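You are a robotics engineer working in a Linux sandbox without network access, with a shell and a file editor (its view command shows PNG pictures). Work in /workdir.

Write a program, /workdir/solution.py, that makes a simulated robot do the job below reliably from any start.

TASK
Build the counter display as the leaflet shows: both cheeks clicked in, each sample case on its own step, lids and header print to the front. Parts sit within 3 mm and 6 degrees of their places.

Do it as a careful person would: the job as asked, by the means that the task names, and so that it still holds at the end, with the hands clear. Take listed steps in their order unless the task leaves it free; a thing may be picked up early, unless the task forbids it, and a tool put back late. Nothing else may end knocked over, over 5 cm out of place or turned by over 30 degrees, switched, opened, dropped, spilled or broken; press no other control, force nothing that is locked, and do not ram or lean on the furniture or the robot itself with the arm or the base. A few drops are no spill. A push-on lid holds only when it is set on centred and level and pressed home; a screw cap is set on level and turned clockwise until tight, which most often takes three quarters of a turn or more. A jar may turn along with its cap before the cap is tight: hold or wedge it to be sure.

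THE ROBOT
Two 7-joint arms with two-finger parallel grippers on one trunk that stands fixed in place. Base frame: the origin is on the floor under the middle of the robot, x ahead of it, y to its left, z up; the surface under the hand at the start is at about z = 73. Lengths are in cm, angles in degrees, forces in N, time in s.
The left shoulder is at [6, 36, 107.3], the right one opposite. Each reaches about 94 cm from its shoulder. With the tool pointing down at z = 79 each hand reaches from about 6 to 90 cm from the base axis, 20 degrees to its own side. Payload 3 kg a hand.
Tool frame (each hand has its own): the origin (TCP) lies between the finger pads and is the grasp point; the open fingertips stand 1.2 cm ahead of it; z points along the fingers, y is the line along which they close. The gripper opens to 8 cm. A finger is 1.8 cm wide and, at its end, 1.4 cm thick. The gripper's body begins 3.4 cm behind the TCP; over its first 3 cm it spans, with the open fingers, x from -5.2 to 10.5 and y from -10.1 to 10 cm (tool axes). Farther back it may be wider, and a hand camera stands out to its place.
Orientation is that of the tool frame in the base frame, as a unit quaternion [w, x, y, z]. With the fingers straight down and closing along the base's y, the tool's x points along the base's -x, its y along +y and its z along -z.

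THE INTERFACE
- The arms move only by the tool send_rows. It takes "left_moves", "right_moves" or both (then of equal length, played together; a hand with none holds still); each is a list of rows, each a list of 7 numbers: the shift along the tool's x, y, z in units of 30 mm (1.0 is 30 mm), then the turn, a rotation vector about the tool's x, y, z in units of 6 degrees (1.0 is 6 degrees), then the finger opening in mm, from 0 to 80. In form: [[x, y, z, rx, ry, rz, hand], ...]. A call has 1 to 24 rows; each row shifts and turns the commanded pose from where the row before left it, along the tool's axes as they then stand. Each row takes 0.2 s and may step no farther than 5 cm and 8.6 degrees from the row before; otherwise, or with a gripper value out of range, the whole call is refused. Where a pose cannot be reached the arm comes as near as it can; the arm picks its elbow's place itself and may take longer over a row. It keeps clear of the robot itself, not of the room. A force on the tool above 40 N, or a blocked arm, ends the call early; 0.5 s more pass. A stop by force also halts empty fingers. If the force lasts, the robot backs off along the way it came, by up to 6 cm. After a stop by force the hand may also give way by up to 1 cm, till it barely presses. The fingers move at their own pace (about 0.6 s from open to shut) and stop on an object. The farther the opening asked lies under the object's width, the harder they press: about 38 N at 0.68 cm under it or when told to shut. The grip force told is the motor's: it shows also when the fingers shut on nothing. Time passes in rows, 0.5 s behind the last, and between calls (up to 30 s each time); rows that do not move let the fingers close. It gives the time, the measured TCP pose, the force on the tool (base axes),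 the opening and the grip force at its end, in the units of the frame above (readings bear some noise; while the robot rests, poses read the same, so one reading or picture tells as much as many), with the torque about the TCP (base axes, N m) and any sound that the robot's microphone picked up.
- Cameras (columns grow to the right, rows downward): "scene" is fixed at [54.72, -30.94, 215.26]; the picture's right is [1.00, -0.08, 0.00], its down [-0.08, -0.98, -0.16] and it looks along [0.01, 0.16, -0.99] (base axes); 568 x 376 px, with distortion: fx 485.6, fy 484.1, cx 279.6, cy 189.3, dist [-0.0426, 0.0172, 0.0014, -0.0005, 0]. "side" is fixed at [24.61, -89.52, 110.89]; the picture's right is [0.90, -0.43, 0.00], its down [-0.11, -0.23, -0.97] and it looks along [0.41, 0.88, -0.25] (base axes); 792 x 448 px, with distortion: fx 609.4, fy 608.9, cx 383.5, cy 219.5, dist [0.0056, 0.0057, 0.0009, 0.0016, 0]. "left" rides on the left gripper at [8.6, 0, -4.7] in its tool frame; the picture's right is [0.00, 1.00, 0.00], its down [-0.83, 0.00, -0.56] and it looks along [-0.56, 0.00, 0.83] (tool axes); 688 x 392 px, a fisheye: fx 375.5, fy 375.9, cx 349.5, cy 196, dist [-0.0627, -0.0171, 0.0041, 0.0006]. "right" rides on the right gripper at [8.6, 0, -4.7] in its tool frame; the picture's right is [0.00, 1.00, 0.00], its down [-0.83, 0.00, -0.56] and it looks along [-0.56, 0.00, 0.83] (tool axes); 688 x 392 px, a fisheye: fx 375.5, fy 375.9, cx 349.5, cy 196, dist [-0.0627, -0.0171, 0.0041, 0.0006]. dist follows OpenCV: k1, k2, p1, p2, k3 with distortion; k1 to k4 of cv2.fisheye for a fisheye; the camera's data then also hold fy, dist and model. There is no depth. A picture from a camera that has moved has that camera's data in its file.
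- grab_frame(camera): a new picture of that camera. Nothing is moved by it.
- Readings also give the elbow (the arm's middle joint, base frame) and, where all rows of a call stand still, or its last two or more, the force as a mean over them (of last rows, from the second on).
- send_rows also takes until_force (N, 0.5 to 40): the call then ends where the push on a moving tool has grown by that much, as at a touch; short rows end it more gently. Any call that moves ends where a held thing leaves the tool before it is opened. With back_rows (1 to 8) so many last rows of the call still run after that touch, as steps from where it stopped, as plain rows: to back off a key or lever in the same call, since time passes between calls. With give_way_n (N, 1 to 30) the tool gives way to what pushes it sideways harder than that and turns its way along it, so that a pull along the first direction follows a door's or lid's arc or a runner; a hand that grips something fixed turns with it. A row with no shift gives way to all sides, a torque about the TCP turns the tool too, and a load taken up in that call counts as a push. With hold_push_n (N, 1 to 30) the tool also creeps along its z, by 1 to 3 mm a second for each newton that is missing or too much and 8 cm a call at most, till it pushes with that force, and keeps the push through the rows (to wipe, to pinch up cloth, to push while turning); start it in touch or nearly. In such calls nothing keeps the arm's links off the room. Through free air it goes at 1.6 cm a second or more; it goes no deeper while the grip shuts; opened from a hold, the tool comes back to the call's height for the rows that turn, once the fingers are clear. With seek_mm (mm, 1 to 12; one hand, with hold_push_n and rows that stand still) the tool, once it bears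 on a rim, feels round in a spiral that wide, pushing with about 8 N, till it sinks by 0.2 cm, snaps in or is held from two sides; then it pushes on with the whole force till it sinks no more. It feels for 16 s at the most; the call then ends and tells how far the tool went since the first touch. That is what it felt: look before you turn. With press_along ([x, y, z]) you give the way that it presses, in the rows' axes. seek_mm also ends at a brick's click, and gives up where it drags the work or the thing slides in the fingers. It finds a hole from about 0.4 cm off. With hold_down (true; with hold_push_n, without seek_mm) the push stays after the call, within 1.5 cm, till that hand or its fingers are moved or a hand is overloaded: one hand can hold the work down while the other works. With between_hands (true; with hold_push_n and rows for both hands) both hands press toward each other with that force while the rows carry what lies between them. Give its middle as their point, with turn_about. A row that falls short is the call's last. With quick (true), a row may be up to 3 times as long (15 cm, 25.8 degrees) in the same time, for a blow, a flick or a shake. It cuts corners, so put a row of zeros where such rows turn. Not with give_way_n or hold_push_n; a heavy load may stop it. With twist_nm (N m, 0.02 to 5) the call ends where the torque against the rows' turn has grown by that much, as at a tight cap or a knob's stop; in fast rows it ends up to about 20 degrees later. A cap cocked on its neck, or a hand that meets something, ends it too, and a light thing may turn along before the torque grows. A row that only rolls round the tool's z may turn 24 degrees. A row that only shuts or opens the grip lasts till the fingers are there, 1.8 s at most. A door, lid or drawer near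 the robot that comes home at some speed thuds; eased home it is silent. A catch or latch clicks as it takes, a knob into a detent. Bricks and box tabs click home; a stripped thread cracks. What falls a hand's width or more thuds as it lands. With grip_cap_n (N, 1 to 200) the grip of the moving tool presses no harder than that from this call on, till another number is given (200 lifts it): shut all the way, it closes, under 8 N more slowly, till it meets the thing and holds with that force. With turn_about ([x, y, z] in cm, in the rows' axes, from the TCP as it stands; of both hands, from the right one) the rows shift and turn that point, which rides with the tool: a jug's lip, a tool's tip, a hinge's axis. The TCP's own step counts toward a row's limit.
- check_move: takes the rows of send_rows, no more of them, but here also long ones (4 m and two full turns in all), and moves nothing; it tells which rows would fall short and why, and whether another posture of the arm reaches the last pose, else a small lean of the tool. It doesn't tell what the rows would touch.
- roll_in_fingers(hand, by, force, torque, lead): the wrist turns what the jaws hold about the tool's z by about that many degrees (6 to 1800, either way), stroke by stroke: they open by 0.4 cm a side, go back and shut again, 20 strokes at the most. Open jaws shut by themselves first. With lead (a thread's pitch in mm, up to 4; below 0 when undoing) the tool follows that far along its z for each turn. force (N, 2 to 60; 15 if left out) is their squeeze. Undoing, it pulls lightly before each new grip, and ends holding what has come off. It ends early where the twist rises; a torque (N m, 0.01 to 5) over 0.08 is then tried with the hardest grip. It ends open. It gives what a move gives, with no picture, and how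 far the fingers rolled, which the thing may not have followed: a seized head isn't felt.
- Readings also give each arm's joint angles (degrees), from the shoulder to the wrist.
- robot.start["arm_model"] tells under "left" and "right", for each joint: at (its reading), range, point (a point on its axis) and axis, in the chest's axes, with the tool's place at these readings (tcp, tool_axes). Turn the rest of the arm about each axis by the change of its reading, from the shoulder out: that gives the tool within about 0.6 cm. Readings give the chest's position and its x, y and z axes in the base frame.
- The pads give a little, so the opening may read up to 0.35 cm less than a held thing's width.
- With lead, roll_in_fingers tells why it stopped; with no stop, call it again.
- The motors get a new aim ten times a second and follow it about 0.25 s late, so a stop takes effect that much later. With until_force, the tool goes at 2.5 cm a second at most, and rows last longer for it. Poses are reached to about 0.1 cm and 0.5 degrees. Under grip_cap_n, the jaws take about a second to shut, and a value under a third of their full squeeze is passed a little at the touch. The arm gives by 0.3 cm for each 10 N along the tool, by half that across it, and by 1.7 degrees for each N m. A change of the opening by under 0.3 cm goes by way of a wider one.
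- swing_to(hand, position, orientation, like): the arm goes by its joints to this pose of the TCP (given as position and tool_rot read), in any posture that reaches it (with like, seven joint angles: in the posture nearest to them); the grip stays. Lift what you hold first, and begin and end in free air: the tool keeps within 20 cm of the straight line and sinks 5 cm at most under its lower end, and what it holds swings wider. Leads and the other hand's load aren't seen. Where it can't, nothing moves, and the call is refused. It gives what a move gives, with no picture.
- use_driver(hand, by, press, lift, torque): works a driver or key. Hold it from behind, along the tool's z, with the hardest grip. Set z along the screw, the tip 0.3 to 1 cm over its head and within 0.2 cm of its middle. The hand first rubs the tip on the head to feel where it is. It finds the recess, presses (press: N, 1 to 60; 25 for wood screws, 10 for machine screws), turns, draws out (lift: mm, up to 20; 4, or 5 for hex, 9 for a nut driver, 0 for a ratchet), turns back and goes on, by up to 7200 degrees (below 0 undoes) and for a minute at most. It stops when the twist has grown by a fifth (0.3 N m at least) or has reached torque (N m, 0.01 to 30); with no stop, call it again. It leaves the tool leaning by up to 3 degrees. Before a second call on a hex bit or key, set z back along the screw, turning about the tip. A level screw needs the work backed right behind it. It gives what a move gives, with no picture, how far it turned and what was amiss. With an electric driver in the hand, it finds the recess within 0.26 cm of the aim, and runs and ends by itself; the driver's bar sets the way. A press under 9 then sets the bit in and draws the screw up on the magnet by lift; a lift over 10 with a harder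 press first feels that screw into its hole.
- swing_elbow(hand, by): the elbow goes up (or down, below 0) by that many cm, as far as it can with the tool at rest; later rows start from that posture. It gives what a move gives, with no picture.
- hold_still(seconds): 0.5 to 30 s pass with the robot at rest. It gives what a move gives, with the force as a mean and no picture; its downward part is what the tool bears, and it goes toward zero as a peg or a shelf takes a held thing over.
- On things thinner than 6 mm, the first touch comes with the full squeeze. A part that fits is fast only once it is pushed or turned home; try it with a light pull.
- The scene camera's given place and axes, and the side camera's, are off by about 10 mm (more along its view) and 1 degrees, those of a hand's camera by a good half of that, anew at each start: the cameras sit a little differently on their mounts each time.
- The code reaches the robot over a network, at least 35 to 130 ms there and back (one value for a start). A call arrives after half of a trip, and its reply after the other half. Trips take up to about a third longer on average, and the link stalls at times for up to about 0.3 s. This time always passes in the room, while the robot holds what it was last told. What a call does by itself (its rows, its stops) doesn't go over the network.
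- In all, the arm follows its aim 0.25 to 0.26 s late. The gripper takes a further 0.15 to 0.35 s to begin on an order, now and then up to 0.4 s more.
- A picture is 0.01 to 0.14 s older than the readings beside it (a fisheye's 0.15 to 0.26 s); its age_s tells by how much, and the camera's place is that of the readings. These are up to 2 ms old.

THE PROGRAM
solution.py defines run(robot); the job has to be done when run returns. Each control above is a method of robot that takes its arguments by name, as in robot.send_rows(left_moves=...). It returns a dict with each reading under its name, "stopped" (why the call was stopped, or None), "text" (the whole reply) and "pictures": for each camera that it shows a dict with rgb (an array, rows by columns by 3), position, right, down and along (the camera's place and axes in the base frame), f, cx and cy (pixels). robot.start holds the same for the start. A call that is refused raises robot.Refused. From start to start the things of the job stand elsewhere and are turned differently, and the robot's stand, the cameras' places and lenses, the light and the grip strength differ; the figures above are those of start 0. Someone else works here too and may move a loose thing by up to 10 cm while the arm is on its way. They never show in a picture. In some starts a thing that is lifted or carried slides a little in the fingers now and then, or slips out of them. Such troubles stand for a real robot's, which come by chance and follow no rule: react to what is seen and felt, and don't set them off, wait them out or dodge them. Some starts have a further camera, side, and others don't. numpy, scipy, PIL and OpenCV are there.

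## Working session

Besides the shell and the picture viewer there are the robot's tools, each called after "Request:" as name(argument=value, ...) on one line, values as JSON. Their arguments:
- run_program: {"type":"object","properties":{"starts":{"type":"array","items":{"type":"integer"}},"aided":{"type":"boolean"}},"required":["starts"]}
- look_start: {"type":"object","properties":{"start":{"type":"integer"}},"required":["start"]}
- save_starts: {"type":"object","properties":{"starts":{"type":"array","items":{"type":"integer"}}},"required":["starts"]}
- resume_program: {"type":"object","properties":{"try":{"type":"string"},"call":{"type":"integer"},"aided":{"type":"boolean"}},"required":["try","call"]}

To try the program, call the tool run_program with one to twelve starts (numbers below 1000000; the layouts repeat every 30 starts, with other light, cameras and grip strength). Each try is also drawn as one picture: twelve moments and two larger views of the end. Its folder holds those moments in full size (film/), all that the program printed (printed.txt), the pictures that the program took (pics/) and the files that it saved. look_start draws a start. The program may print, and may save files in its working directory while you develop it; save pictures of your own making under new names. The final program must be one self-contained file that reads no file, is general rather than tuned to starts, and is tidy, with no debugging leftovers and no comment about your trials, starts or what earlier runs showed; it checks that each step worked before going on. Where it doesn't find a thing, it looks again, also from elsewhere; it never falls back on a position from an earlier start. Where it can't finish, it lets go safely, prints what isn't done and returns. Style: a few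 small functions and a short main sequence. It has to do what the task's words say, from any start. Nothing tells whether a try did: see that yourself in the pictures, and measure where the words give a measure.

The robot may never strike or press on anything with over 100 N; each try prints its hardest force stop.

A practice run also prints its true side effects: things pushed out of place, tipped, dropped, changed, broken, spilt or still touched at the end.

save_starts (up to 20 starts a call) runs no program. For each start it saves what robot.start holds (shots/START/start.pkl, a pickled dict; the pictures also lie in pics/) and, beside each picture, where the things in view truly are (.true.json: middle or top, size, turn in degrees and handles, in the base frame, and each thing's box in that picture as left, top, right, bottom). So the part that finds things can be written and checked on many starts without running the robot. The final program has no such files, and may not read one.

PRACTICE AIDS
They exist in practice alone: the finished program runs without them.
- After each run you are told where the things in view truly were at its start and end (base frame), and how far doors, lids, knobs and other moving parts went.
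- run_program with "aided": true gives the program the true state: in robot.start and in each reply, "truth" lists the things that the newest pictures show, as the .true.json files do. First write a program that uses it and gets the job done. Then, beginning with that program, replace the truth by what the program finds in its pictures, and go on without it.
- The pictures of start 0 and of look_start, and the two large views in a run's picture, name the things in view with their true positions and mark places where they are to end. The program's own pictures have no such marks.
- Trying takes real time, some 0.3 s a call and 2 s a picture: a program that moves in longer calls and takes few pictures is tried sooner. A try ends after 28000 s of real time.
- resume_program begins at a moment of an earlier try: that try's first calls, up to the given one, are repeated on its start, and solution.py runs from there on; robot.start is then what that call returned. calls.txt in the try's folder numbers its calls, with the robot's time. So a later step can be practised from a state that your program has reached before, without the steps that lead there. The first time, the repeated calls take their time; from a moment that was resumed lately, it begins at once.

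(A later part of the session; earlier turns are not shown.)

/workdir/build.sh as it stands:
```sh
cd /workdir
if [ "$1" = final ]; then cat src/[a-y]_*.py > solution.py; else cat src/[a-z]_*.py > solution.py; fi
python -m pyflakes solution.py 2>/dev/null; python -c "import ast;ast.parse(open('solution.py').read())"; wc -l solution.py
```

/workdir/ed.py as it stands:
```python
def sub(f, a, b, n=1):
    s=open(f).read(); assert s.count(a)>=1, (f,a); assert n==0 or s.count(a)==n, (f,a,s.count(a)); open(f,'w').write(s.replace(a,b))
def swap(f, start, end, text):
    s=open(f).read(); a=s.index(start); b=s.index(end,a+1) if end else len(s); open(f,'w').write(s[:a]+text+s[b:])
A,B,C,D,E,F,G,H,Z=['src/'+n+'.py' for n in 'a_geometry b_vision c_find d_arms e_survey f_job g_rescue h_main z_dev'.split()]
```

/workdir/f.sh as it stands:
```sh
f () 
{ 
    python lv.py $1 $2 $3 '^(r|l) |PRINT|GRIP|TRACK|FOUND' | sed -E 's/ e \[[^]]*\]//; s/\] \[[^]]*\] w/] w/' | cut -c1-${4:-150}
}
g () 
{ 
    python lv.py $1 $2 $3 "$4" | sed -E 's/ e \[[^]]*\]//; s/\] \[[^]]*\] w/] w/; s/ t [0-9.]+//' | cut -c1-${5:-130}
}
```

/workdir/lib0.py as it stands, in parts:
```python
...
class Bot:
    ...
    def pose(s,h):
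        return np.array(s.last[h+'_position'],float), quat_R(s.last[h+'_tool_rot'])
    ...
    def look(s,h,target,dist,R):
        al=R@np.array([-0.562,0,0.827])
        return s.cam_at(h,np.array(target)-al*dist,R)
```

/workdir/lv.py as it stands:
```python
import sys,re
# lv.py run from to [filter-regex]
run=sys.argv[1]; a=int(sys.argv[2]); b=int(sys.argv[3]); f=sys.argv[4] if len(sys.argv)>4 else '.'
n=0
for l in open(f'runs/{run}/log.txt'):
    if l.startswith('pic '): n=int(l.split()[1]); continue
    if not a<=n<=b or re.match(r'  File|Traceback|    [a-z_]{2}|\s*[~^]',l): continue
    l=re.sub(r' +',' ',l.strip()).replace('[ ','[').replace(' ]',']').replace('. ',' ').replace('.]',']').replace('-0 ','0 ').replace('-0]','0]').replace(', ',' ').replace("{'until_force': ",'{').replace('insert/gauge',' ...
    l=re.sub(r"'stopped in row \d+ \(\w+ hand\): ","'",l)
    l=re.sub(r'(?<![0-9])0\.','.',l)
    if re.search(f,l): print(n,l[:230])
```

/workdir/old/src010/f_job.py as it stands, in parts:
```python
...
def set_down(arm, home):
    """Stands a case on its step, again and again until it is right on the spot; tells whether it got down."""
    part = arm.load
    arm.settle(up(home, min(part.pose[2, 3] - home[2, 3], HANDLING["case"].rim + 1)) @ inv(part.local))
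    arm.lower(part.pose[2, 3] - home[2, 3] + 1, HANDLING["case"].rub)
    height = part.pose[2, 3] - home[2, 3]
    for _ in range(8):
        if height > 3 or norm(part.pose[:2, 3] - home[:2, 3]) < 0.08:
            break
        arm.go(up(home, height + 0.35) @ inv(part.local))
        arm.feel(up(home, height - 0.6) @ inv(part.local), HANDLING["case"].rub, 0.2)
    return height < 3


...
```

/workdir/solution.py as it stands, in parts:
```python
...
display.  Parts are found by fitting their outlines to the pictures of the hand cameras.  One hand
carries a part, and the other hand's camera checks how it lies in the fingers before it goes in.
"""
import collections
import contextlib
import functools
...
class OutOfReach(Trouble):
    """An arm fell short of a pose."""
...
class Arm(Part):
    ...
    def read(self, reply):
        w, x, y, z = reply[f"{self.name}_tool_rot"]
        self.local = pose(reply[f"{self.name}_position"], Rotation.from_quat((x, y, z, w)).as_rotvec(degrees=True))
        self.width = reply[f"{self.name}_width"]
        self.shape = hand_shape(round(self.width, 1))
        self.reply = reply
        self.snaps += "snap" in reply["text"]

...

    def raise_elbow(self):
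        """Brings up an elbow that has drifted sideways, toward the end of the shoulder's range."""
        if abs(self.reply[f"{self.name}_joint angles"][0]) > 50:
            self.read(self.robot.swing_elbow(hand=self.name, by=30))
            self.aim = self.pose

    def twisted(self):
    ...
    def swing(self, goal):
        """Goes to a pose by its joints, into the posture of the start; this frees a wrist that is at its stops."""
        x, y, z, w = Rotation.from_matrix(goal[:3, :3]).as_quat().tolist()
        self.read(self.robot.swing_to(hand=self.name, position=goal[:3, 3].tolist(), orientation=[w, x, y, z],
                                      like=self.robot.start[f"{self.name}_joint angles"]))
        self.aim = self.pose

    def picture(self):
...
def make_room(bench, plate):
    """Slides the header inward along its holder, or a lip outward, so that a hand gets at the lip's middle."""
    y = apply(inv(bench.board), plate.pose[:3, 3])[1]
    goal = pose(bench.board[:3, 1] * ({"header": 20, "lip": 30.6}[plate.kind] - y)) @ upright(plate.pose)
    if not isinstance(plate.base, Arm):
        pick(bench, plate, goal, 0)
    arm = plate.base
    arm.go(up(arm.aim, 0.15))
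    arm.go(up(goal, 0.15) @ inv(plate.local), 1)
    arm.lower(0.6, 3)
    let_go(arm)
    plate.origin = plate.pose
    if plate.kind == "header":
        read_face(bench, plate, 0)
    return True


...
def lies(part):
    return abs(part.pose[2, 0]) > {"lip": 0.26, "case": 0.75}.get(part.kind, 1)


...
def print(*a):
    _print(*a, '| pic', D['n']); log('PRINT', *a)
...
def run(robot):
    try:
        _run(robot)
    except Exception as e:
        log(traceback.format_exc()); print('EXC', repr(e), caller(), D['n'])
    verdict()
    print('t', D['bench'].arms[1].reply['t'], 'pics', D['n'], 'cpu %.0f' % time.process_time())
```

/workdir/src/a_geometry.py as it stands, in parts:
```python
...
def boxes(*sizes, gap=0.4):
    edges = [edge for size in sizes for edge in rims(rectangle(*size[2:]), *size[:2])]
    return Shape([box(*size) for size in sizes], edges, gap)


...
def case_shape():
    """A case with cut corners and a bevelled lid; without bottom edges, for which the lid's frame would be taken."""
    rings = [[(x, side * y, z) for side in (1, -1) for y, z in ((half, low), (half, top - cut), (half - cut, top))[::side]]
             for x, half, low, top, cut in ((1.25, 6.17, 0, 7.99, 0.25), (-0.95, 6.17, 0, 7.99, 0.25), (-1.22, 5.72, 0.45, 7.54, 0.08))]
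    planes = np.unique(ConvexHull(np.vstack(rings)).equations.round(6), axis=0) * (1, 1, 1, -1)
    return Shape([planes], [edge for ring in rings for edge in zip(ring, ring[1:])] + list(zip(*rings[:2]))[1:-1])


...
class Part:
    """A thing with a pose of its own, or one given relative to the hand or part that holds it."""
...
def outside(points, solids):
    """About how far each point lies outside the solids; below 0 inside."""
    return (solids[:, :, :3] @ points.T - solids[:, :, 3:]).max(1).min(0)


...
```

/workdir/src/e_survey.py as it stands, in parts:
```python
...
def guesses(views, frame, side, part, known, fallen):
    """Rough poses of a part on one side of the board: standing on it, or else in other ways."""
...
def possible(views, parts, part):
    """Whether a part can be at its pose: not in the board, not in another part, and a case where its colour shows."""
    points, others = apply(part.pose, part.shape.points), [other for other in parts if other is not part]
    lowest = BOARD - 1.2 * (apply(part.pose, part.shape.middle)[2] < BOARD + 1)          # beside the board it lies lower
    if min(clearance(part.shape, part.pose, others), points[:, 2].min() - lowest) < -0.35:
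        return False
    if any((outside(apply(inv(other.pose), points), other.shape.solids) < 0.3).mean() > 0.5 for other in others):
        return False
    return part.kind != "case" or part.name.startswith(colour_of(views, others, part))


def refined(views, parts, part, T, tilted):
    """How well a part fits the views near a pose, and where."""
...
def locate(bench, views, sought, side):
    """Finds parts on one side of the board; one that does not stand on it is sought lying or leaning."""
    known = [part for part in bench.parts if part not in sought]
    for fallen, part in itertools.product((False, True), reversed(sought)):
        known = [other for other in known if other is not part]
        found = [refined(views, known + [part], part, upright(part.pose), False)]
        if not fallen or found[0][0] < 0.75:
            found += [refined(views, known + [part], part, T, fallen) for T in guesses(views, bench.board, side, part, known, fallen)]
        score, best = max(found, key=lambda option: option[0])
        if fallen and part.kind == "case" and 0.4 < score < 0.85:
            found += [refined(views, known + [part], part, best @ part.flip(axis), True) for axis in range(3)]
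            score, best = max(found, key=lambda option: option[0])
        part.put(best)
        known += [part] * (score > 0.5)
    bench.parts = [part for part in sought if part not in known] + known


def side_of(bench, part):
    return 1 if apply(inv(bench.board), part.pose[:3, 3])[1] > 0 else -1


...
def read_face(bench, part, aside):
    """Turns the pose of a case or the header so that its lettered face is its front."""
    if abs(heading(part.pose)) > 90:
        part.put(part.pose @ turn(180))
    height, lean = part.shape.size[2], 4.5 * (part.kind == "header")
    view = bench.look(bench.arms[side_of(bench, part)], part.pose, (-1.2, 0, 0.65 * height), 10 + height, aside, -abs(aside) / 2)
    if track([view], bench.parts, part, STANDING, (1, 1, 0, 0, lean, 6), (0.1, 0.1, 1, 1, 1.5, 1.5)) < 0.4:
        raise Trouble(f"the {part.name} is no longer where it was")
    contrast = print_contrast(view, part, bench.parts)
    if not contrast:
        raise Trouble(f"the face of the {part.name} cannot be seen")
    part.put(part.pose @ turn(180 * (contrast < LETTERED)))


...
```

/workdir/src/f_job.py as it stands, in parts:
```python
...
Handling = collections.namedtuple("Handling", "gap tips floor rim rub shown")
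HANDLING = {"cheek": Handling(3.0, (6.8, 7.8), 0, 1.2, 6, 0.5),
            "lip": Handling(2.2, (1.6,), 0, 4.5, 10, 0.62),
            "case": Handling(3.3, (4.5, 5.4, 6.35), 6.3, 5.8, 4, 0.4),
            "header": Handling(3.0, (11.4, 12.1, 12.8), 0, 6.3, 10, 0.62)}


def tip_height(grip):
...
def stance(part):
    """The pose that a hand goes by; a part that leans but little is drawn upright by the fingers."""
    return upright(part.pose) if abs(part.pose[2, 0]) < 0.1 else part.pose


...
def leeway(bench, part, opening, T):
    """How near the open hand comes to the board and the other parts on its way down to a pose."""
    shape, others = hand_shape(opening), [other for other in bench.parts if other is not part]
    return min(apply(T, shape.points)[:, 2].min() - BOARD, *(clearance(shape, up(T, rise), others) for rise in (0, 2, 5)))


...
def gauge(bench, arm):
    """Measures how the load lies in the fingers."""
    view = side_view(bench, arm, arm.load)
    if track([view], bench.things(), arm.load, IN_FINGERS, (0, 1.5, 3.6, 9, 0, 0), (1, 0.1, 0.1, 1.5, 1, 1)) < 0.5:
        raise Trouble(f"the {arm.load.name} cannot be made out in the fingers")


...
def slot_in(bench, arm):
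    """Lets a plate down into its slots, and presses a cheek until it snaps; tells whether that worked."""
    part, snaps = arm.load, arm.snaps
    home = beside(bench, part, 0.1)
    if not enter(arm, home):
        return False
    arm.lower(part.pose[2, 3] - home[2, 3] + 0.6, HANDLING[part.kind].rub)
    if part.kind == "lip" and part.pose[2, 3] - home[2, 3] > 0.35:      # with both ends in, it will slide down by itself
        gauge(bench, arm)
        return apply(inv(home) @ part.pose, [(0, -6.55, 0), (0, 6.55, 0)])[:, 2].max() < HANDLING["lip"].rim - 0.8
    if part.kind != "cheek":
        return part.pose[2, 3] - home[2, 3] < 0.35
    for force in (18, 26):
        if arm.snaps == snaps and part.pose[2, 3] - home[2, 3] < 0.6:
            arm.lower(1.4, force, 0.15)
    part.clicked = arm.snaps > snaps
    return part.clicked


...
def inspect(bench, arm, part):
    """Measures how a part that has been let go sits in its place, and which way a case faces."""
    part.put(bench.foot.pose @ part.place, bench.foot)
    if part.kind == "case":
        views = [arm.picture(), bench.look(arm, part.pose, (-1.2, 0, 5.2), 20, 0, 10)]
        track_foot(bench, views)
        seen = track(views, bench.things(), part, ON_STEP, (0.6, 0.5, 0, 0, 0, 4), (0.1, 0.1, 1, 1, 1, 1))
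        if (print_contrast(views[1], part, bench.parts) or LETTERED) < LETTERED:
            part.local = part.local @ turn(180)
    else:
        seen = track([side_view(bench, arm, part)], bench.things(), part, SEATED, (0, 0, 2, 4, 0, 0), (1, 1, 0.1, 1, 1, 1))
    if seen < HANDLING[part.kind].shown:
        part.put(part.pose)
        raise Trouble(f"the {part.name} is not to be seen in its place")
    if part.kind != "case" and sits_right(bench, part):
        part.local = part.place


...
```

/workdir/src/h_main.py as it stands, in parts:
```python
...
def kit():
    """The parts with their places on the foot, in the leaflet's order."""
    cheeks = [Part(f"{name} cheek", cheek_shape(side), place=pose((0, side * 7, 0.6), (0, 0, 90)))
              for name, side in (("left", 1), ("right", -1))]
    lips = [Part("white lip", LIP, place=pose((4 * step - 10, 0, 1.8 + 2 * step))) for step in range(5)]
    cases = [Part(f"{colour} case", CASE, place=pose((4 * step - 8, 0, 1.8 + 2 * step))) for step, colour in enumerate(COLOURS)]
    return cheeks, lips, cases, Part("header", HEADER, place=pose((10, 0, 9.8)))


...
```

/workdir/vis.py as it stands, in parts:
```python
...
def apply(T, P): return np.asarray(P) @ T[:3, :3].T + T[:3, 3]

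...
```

```bash
cd /workdir && for r in 1001 1016 1018; do echo $r; ls runs/029_start$r | head -5; done; python - <<'EOF'
from ed import *
sub(F, """    if part.kind == "lip" and part.pose[2, 3] - home[2, 3] > 0.35:      # with both ends in, it will slide down by itself
        gauge(bench, arm)
        return apply(inv(home) @ part.pose, [(0, -6.55, 0), (0, 6.55, 0)])[:, 2].max() < HANDLING["lip"].rim - 0.8
    if part.kind != "cheek":
        return part.pose[2, 3] - home[2, 3] < 0.35
""", """    height = part.pose[2, 3] - home[2, 3]
    if part.kind == "lip" and 0.35 < height < GUIDED:
        gauge(bench, arm)
        return apply(inv(home) @ part.pose, [(0, -6.55, 0), (0, 6.55, 0)])[:, 2].max() < GUIDED
    if part.kind != "cheek":
        return height < 0.35
""")
sub(F, """            "header": Handling(3.0, (11.4, 12.1, 12.8), 0, 6.3, 10, 0.62)}
""", """            "header": Handling(3.0, (11.4, 12.1, 12.8), 0, 6.3, 10, 0.62)}
GUIDED = 2.0               # a lip with both ends this low is between its rails, and slides down by itself
""")
sub(F, "SEATED, (0, 0, 2, 4, 0, 0)", "SEATED, (0, 0, 4.5, 4, 0, 0)")
sub(H, "place=pose((4 * step - 10, 0,", "place=pose((4 * step - 10.06, 0,")
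sub(E, """        if fallen and part.kind == "case" and 0.4 < score < 0.85:
""", """        if part.kind == "case" and abs(best[2, 0]) > 0.75 and 0.4 < score < 0.85:
""")
sub(E, """    if any((outside(apply(inv(other.pose), points), other.shape.solids) < 0.3).mean() > 0.5 for other in others):
""", """    near = 0.8 if part.kind == "lip" else 0.3
    if any((outside(apply(inv(other.pose), points), other.shape.solids) < near).mean() > 0.5 for other in others):
""")
EOF
grep -h "TRACK \S*inspect \(left\|right\) cheek" runs/02[59]*/log.txt | awk '{print $NF}' | sort -n | head -3; grep -c . runs/029_*/printed.txt; for r in 1000 1004 1010 1013 1021 1024 1029; do echo $r $(grep -c "^GRIP" runs/029_start$r/log.txt) $(grep -h "^FOUND" runs/029_start$r/log.txt | grep -o "0\.[0-9]*" | tr '\n' ' '); done
```

```text
1001
log.txt
p001.pkl
p002.pkl
p003.pkl
p004.pkl
1016
log.txt
p001.pkl
p002.pkl
p003.pkl
p004.pkl
1018
log.txt
p001.pkl
p002.pkl
p003.pkl
p004.pkl
0.75
0.77
0.78
runs/029_start1000/printed.txt:1
runs/029_start1001/printed.txt:0
runs/029_start1004/printed.txt:1
runs/029_start1005/printed.txt:14
runs/029_start1010/printed.txt:1
runs/029_start1013/printed.txt:3
runs/029_start1016/printed.txt:1
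runs/029_start1018/printed.txt:1
runs/029_start1021/printed.txt:1
runs/029_start1024/printed.txt:1
runs/029_start1027/printed.txt:7
runs/029_start1029/printed.txt:1
1000 18 0.88 0.86 0.81 0.87 0.67 0.71 0.79 0.91 0.9 0.91 0.92 0.92 0.95
1004 19 0.86 0.87 0.87 0.9 0.81 0.74 0.83 0.92 0.87 0.82 0.91 0.93 0.92
1010 18 0.85 0.83 0.84 0.81 0.78 0.78 0.73 0.81 0.91 0.95 0.89 0.91 0.89
1013 18 0.47 0.79 0.81 0.81 0.78 0.86 0.7 0.67 0.74 0.92 0.9 0.95 0.92 0.89 0.89 0.93
1021 19 0.85 0.8 0.83 0.88 0.8 0.82 0.63 0.9 0.8 0.95 0.92 0.94 0.88
1024 17 0.92 0.87 0.85 0.91 0.79 0.75 0.83 0.9 0.86 0.93 0.93 0.93 0.95
1029 18 0.89 0.86 0.85 0.89 0.88 0.79 0.76 0.91 0.87 0.93 0.94 0.89 0.94
```

```bash
cd /workdir && for r in 1001 1016 1018; do echo "== $r"; ls runs/029_start$r | grep -v '^p[0-9]' | tr '\n' ' '; ls runs/029_start$r/p[0-9]*.pkl | wc -l; cat runs/029_start$r/printed.txt; tail -4 runs/029_start$r/log.txt | cut -c1-200; done; du -sh runs/029_start1000; du -sh runs
```

```text
== 1001
log.txt printed.txt solution.py 68
    r read_face 8  [ 51.7  -27.39  89.38] e [ 0.05 -0.09 -0.18  0.34  0.   -0.03] F [0.3, -1.0, -0.1] [0.03, -0.02, 0.01] w 7.99 t 565.3 
pic 68 right read_face t 566.4
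  fit read_face yellow case [68] moved [ 0.05 -0.   -0.   -0.   -0.31  0.19] err None sup [0.86]
  search yellow case moved [ 0.  0.  0.  0. -0.  0.]
== 1016
log.txt printed.txt solution.py 68
the fingers met something at the white lip | pic 33
  fit read_face black case [68] moved [-0.01 -0.   -0.01  0.   -0.64 -0.12] err None sup [0.77]
  search black case moved [-0.  0.  0.  0.  0. -0.]
  fit read_face black case [68] moved [-0.01 -0.01 -0.01  0.   -0.63 -0.08] err None sup [0.77]
TRACK read_face black case moved [-0.01 -0.   -0.01  0.   -0.64 -0.12] err None sup 0.77
== 1018
log.txt printed.txt solution.py 72
the fingers missed the black case | pic 59
  fit read_face red case [72] moved [-0.06 -0.04 -0.01 -0.   -0.25  0.24] err None sup [0.86]
TRACK read_face red case moved [ 0.04  0.06 -0.01 -0.   -0.21  0.24] err None sup 0.86
  contrast red case 7.544093578383597
WANT red case [  9.91 -28.32  -0.01  -0.    -0.21  -2.32]
77M	runs/029_start1000
9.0G	runs
```

```bash
cd /workdir && . ./f.sh;  g 029_start1016 29 42 '^(r|l) |PRINT|GRIP|TRACK|FOUND|WANT' 150 | grep -v "look_again" | head -60; g 029_start1018 58 59 '^(r|l) |PRINT|GRIP|TRACK|FOUND|WANT' 150 | head -12
```

```text
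30 TRACK inspect foot moved [-.09 -.03 0 0 0 .1] err None sup .95
30 TRACK inspect right cheek moved [0 -.01 -.01 .09 .12 -.11] err None sup .87
30 WANT header [9.74 27.47 0 .01 -1.72 -.48]
30 GRIP header left [0 0 12.6] tips 11.40 lean 0 cpu .2
30 l make_room/pick 2 [55.4 -1.22 92.46] F [.4 -.4 -.3] w 3.95
30 l make_room/pick 10 [77.36 17.85 92.58] F [-1.1 -.1 -.7] w 3.95
30 l make_room/pick 1 [77.36 18 91.73] F [-.5 -.3 -.2] w 3.95
31 TRACK make_room/pick header moved [-.17 0 0 0 .43 .25] err None sup .90
31 l make_room/pick 1 [77.33 17.96 91.14] F [-.1 -.3 .1] w 3.95
31 l make_room/pick 9 {4} [77.27 18 86.83] F [.1 -.2 .9] w 3.95
31 l make_room/pick 4 [77.27 18.01 86.79] F [-.7 -.5 -.1] w .27
31 l make_room 1 [77.23 18.11 86.97] F [.3 -.7 -.9] w .27
31 l make_room 8 [77.44 10.33 86.86] F [-2.0 .3 -1.2] w .27
31 l make_room 2 {3} [77.43 10.33 86.79] F [.1 .0 -.5] w .27 ['touch']
31 l make_room 4 [77.47 10.36 86.8] F [-.7 .3 -.1] w 2.95
31 l make_room 3 [77.55 10.44 92.24] F [.4 .2 -.3] w 2.95
31 l make_room/read_face 13 [70.57 10.37 100.28] F [-.5 -.2 -.8] w 8.0
32 TRACK make_room/read_face header moved [-.13 .08 0 .01 1.67 .56] err None sup .85
32 WANT white lip [3.98 27.51 0 0 0 -.01]
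32 GRIP white lip left [0 1.25 2.8] tips 1.60 lean 0 cpu .1
32 l make_room/pick 12 [71.72 19.24 89.47] F [-.1 .0 .6] w 2.16
32 l make_room/pick 3 [71.84 19.07 80.97] F [.9 .8 7.9] w 2.16
33 TRACK make_room/pick white lip moved [0 0 0 0 -.01 -.05] err None sup .85
33 l make_room/pick 1 [71.99 19.05 80.84] F [.6 -.1 18.1] w 2.16
33 l make_room/pick 8 {4} [72.11 19.13 80.73] F [-.1 1.1 -.8] w 2.16 ['touch']
33 PRINT the fingers met something at the white lip
40 FOUND [('white lip' .88)]
40 WANT white lip [3.95 27.55 .01 0 0 -.1]
40 GRIP white lip left [0 1.25 2.8] tips 1.60 lean 0 cpu .1
40 l make_room/pick 3 [71.77 19.28 89.64] F [-.1 .2 .3] w 2.18
40 l make_room/pick 3 [71.86 19.3 80.61] F [-.1 .0 .5] w 2.18
41 TRACK make_room/pick white lip moved [.01 0 0 0 -.02 -.02] err None sup .87
41 l make_room/pick 1 [71.73 19.31 79.99] F [.1 -.2 .1] w 2.18
41 l make_room/pick 6 {4} [71.54 19.36 77.01] F [.8 -.1 -.3] w 2.18
41 l make_room/pick 4 [71.61 19.36 77.05] F [3.1 .5 -.3] w .26
41 l make_room 1 [71.6 19.36 77.05] F [3.7 .4 -.8] w .26
41 l make_room 4 [71.59 22.34 77.15] F [3.9 -1.1 .1] w .26
41 l make_room 2 {3} [71.6 22.42 77.01] F [.6 -1.0 .6] w .26 ['touch']
41 l make_room 4 [71.6 22.42 77.01] F [.8 .1 .4] w 2.26
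41 l make_room 3 [71.43 22.45 82.51] F [-.4 .0 -1.1] w 2.26
41 WANT white lip [-.64 27.46 0 0 0 .01]
41 GRIP white lip left [0 1.25 2.87] tips 1.60 lean 5 cpu .2
41 l make_room/pick 2 [71.81 22.49 88.01] F [.0 .7 -.1] w 2.26
41 l make_room/pick 2 [67.03 19.1 88.28] F [-.3 .5 -.4] w 2.26
41 l make_room/pick 2 [67.14 19.07 80.88] F [.6 -.1 1.1] w 2.26
42 TRACK make_room/pick white lip moved [-.03 0 0 0 0 -.07] err None sup .87
42 l make_room/pick 1 [66.95 19.1 80.01] F [.2 -.3 -.3] w 2.26
42 l make_room/pick 6 {4} [67.1 19.35 76.88] F [-.3 .5 -.8] w 2.26
42 l make_room/pick 4 [67.02 19.31 76.86] F [.2 -.6 .3] w .24
42 l make_room 1 [67.1 19.36 77.12] F [-.4 .3 .1] w .24
42 l make_room 4 [66.99 22.47 77.11] F [.8 .3 .5] w .24
42 l make_room 2 {3} [67.06 22.47 76.87] F [.6 -.9 .3] w .24 ['touch']
42 l make_room 4 [67.06 22.47 76.87] F [.9 -.3 .1] w 2.26
42 l make_room 3 [66.95 22.59 82.28] F [.7 .1 .4] w 2.26
42 WANT white lip [3.87 30.62 -.03 .08 .24 -.02]
42 GRIP white lip left [0 0 2.8] tips 1.60 lean 0 cpu .1
42 l pick 2 [71.59 21.11 80.39] F [-.6 .4 -.3] w 2.26
58 TRACK read_face black case moved [-.06 .16 0 0 .29 .01] err None sup .64
58 WANT black case [-2.25 -27.84 8.2 3.17 -179.91 .12]
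58 GRIP black case right [0 0 5.7] tips 4.50 lean 0 cpu .1
58 r pick 13 [70.6 -22.34 93.42] F [.2 -.3 .0] w 4.3
59 TRACK pick black case moved [-.09 0 0 0 -.01 -.17] err None sup .58
59 r pick 1 [70.64 -22.28 92.88] F [-.4 .4 -.3] w 4.3
59 r pick 10 {4} [70.62 -22.33 88.04] F [-.5 -.4 .3] w 4.3
59 r pick 4 [70.6 -22.32 88.04] F [.9 .2 -.1] w .04
59 PRINT the fingers missed the black case
59 l look_again 4 [78.53 5.62 91.61] F [-.5 -1.3 .2] w 3.33
59 l look_again 3 [78.6 5.68 96.71] F [.3 .9 -.3] w 3.33
59 r look_again 4 [70.61 -22.32 88.03] F [1.1 .4 .2] w 3.28
```

```bash
cd /workdir && python - <<'EOF'
from ed import *
sub(F, '{"header": 20, "lip": 30.6}', '{"header": 19.6, "lip": 30.6}')
sub(D, """        self.read(self.robot.swing_to(hand=self.name, position=goal[:3, 3].tolist(), orientation=[w, x, y, z],
                                      like=self.robot.start[f"{self.name}_joint angles"]))
        self.aim = self.pose
""", """        self.by_joints(self.robot.swing_to, position=goal[:3, 3].tolist(), orientation=[w, x, y, z],
                       like=self.robot.start[f"{self.name}_joint angles"])
""")
sub(D, """            self.read(self.robot.swing_elbow(hand=self.name, by=30))
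            self.aim = self.pose
""", """            self.by_joints(self.robot.swing_elbow, by=30)
""")
sub(D, """    def raise_elbow(self):
""", """    def by_joints(self, control, **arguments):
        try:
            self.read(control(hand=self.name, **arguments))
        except self.robot.Refused as refusal:
            raise OutOfReach(f"the {self.name} arm cannot swing there") from refusal
        self.aim = self.pose

    def raise_elbow(self):
""")
sub(A, """carries a part, and the other hand's camera checks how it lies in the fingers before it goes in.
""", """carries a part, and the other hand's camera checks how it lies in the fingers before it goes in.
Each part is measured in its place and set anew if it is off; one that has slipped out of the
fingers or has been moved is sought again, and taken up where it stands or lies.
""")
sub(Z, "'cpu %.0f' % time.process_time())", "'cpu %.0f' % time.process_time(), 'MB', __import__('resource').getrusage(0).ru_maxrss // 1024)")
EOF
sh build.sh final; awk 'length>128 {print FILENAME": "FNR": "length": "$0}' src/[a-y]_*.py; python - <<'EOF'
import ast,collections,re
s=open('/workdir/solution.py').read(); t=ast.parse(s)
c=collections.Counter(re.findall(r'[A-Za-z_]\w*',s))
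for n in ast.walk(t):
    if isinstance(n,(ast.FunctionDef,ast.ClassDef)) and c[n.name]<2: print('unused',n.name)
for n in t.body:
    if isinstance(n,ast.Assign):
        for x in n.targets:
            if isinstance(x,ast.Name) and c[x.id]<2: print('unused',x.id)
for f in ast.walk(t):
    if isinstance(f,ast.FunctionDef):
        st={n.id for n in ast.walk(f) if isinstance(n,ast.Name) and isinstance(n.ctx,ast.Store)}|{a.arg for a in f.args.args}
        ld={n.id for n in ast.walk(f) if isinstance(n,ast.Name) and isinstance(n.ctx,ast.Load)}
        if st-ld-{'_','self'}: print(f.name,st-ld-{'_','self'})
EOF
```

```text
1599 solution.py
src/a_geometry.py: 150: 136:              for x, half, low, top, cut in ((1.25, 6.17, 0, 7.99, 0.25), (-0.95, 6.17, 0, 7.99, 0.25), (-1.22, 5.72, 0.45, 7.54, 0.08))]
src/e_survey.py: 115: 129:     found = [Part("bound", boxes(size, gap=2), board) for size in ((14.2, 20, -44, 44, -1, 2.4), (-27, -20.5, -44, 44, -1, 0.8))]
src/e_survey.py: 188: 134:             found += [refined(views, known + [part], part, T, fallen) for T in guesses(views, bench.board, side, part, known, fallen)]
src/e_survey.py: 216: 129:     view = bench.look(bench.arms[side_of(bench, part)], part.pose, (-1.2, 0, 0.65 * height), 10 + height, aside, -abs(aside) / 2)
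src/f_job.py: 77: 130:     arm.opening = way.gap + next((more for more in (1, 0.5) if leeway(bench, part, way.gap + more, stance(part) @ grip) > 0.6), 0)
unused run
search {'score'}
```

```bash
cd /workdir && python - <<'EOF'
from ed import *
sub(A, """    rings = [[(x, side * y, z) for side in (1, -1) for y, z in ((half, low), (half, top - cut), (half - cut, top))[::side]]
             for x, half, low, top, cut in ((1.25, 6.17, 0, 7.99, 0.25), (-0.95, 6.17, 0, 7.99, 0.25), (-1.22, 5.72, 0.45, 7.54, 0.08))]
""", """    sections = (1.25, 6.17, 0, 7.99, 0.25), (-0.95, 6.17, 0, 7.99, 0.25), (-1.22, 5.72, 0.45, 7.54, 0.08)
    rings = [[(x, side * y, z) for side in (1, -1) for y, z in ((half, low), (half, top - cut), (half - cut, top))[::side]]
             for x, half, low, top, cut in sections]
""")
sub(E, """    found = [Part("bound", boxes(size, gap=2), board) for size in ((14.2, 20, -44, 44, -1, 2.4), (-27, -20.5, -44, 44, -1, 0.8))]
""", """    bounds = (14.2, 20, -44, 44, -1, 2.4), (-27, -20.5, -44, 44, -1, 0.8)
    found = [Part("bound", boxes(size, gap=2), board) for size in bounds]
""")
sub(E, """            found += [refined(views, known + [part], part, T, fallen) for T in guesses(views, bench.board, side, part, known, fallen)]
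""", """            found += [refined(views, known + [part], part, T, fallen)
                      for T in guesses(views, bench.board, side, part, known, fallen)]
""")
sub(E, """    height, lean = part.shape.size[2], 4.5 * (part.kind == "header")
    view = bench.look(bench.arms[side_of(bench, part)], part.pose, (-1.2, 0, 0.65 * height), 10 + height, aside, -abs(aside) / 2)
""", """    arm, height, lean = bench.arms[side_of(bench, part)], part.shape.size[2], 4.5 * (part.kind == "header")
    view = bench.look(arm, part.pose, (-1.2, 0, 0.65 * height), 10 + height, aside, -abs(aside) / 2)
""")
sub(F, """    arm.opening = way.gap + next((more for more in (1, 0.5) if leeway(bench, part, way.gap + more, stance(part) @ grip) > 0.6), 0)
""", """    wider = [way.gap + more for more in (0.5, 1) if leeway(bench, part, way.gap + more, stance(part) @ grip) > 0.6]
    arm.opening = max([way.gap] + wider)
""")
EOF
sh build.sh; grep -h "TRACK inspect .* case" runs/029*/log.txt | sed 's/err None//' | awk '{$1=$2=""; print}' | cut -c1-70 | head -50
```

```text
1704 solution.py
  black case moved [-0.03 0.03 -0. -0. 0. -0.7 ] sup 0.86
  red case moved [-0.01 0.02 0. -0. -0. 0.09] sup 0.89
  yellow case moved [-0.08 -0. -0. -0. 0. -0.03] sup 0.84
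  green case moved [ 0.01 0.39 -0. 0. 0. 0.76] sup 0.83
  green case moved [-0.21 -0.06 -0. 0. 0. 0.45] sup 0.67
  green case moved [-0.13 -0. -0. -0. 0. -0.09] sup 0.67
  blue case moved [-0. 0.06 -0. -0. 0. -0.08] sup 0.90
  black case moved [-0. 0.05 -0. 0. -0. -0.52] sup 0.86
  red case moved [-0.06 0.09 -0. -0. -0. -0.08] sup 0.86
  black case moved [ 0.12 0.1 -0. -0. 0. 0.2 ] sup 0.80
  black case moved [-0. -0.02 -0. 0. -0. 0.03] sup 0.86
  red case moved [-0.01 0.05 -0. -0. 0. -0.05] sup 0.75
  yellow case moved [-0.04 0.08 -0. 0. 0. 0.3 ] sup 0.87
  green case moved [-0.01 0.22 -0. -0. 0. -0.47] sup 0.80
  green case moved [ 0.03 -0. -0. 0. -0. 0.14] sup 0.77
  blue case moved [-0.06 0.33 -0. -0. -0. 0.35] sup 0.88
  blue case moved [ 0.02 -0.04 -0. 0. -0. 0.09] sup 0.77
  black case moved [ 0.02 0.22 -0. -0. 0. 0.12] sup 0.80
  black case moved [ 0.01 0.22 -0. 0. -0. -0.24] sup 0.65
  black case moved [-0.01 0.05 -0. 0. 0. -0.11] sup 0.66
  red case moved [ 0.04 -0.03 -0. 0. -0. -0.27] sup 0.72
  yellow case moved [ 0.01 0.03 -0. -0. -0. -0.05] sup 0.87
  green case moved [-0.1 -0.03 -0. -0. -0. -0.15] sup 0.83
  blue case moved [ 0.06 -0.07 -0. 0. -0. -0.14] sup 0.86
  black case moved [ 0. -0.02 -0. -0. 0. 0.15] sup 0.72
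  red case moved [ 0. -0.15 -0. -0. 0. -0.01] sup 0.82
  red case moved [-0.03 -0.08 -0. 0. 0. 0.13] sup 0.74
  yellow case moved [-0.09 -0.06 -0. 0. 0. 0.15] sup 0.90
  green case moved [-0.02 -0.08 -0. -0. -0. 0.1 ] sup 0.80
  blue case moved [-0.02 0.01 -0. -0. 0. -0.55] sup 0.82
  black case moved [-0.06 -0.01 -0. 0. -0. -0.37] sup 0.77
  black case moved [ 0.1 -0.03 -0. -0. 0. 0.2 ] sup 0.68
  red case moved [-0.01 0.06 -0. 0. 0. -0.14] sup 0.85
  yellow case moved [ 0.01 0.1 -0. -0. 0. -0.14] sup 0.83
  green case moved [ 0.08 -0.2 -0. -0. 0. -0.13] sup 0.78
  green case moved [ 0.03 -0.07 -0. 0. -0. -0.14] sup 0.78
  blue case moved [ 0.28 0.35 -0. 0. 0. 1.69] sup 0.79
  blue case moved [ 0.11 -0.09 -0. 0. 0. -0.12] sup 0.81
  blue case moved [ 0.08 0.09 -0. 0. 0. 0.42] sup 0.83
  black case moved [ 0.11 -0.1 -0. -0. 0. -0.04] sup 0.85
  black case moved [ 0.09 -0.03 -0. -0. 0. 0.4 ] sup 0.69
  red case moved [-0.07 0.06 -0. -0. 0. -0.71] sup 0.83
  yellow case moved [ 0.09 -0.03 -0. 0. 0. -0.51] sup 0.86
  green case moved [-0.03 0.01 -0. -0. -0. 0.01] sup 0.81
  blue case moved [ 0. -0.03 -0. 0. -0. -0.09] sup 0.83
  black case moved [ 0.02 -0.07 -0. -0. -0. -0.04] sup 0.81
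  red case moved [ 0.08 0.11 -0. -0. 0. -0.39] sup 0.82
  yellow case moved [-0.08 -0.15 -0. 0. -0. 0.26] sup 0.91
  yellow case moved [-0.08 -0.02 0. 0. -0. 0.16] sup 0.85
  green case moved [ 0.07 -0.16 0. -0. 0. 0.13] sup 0.74
```

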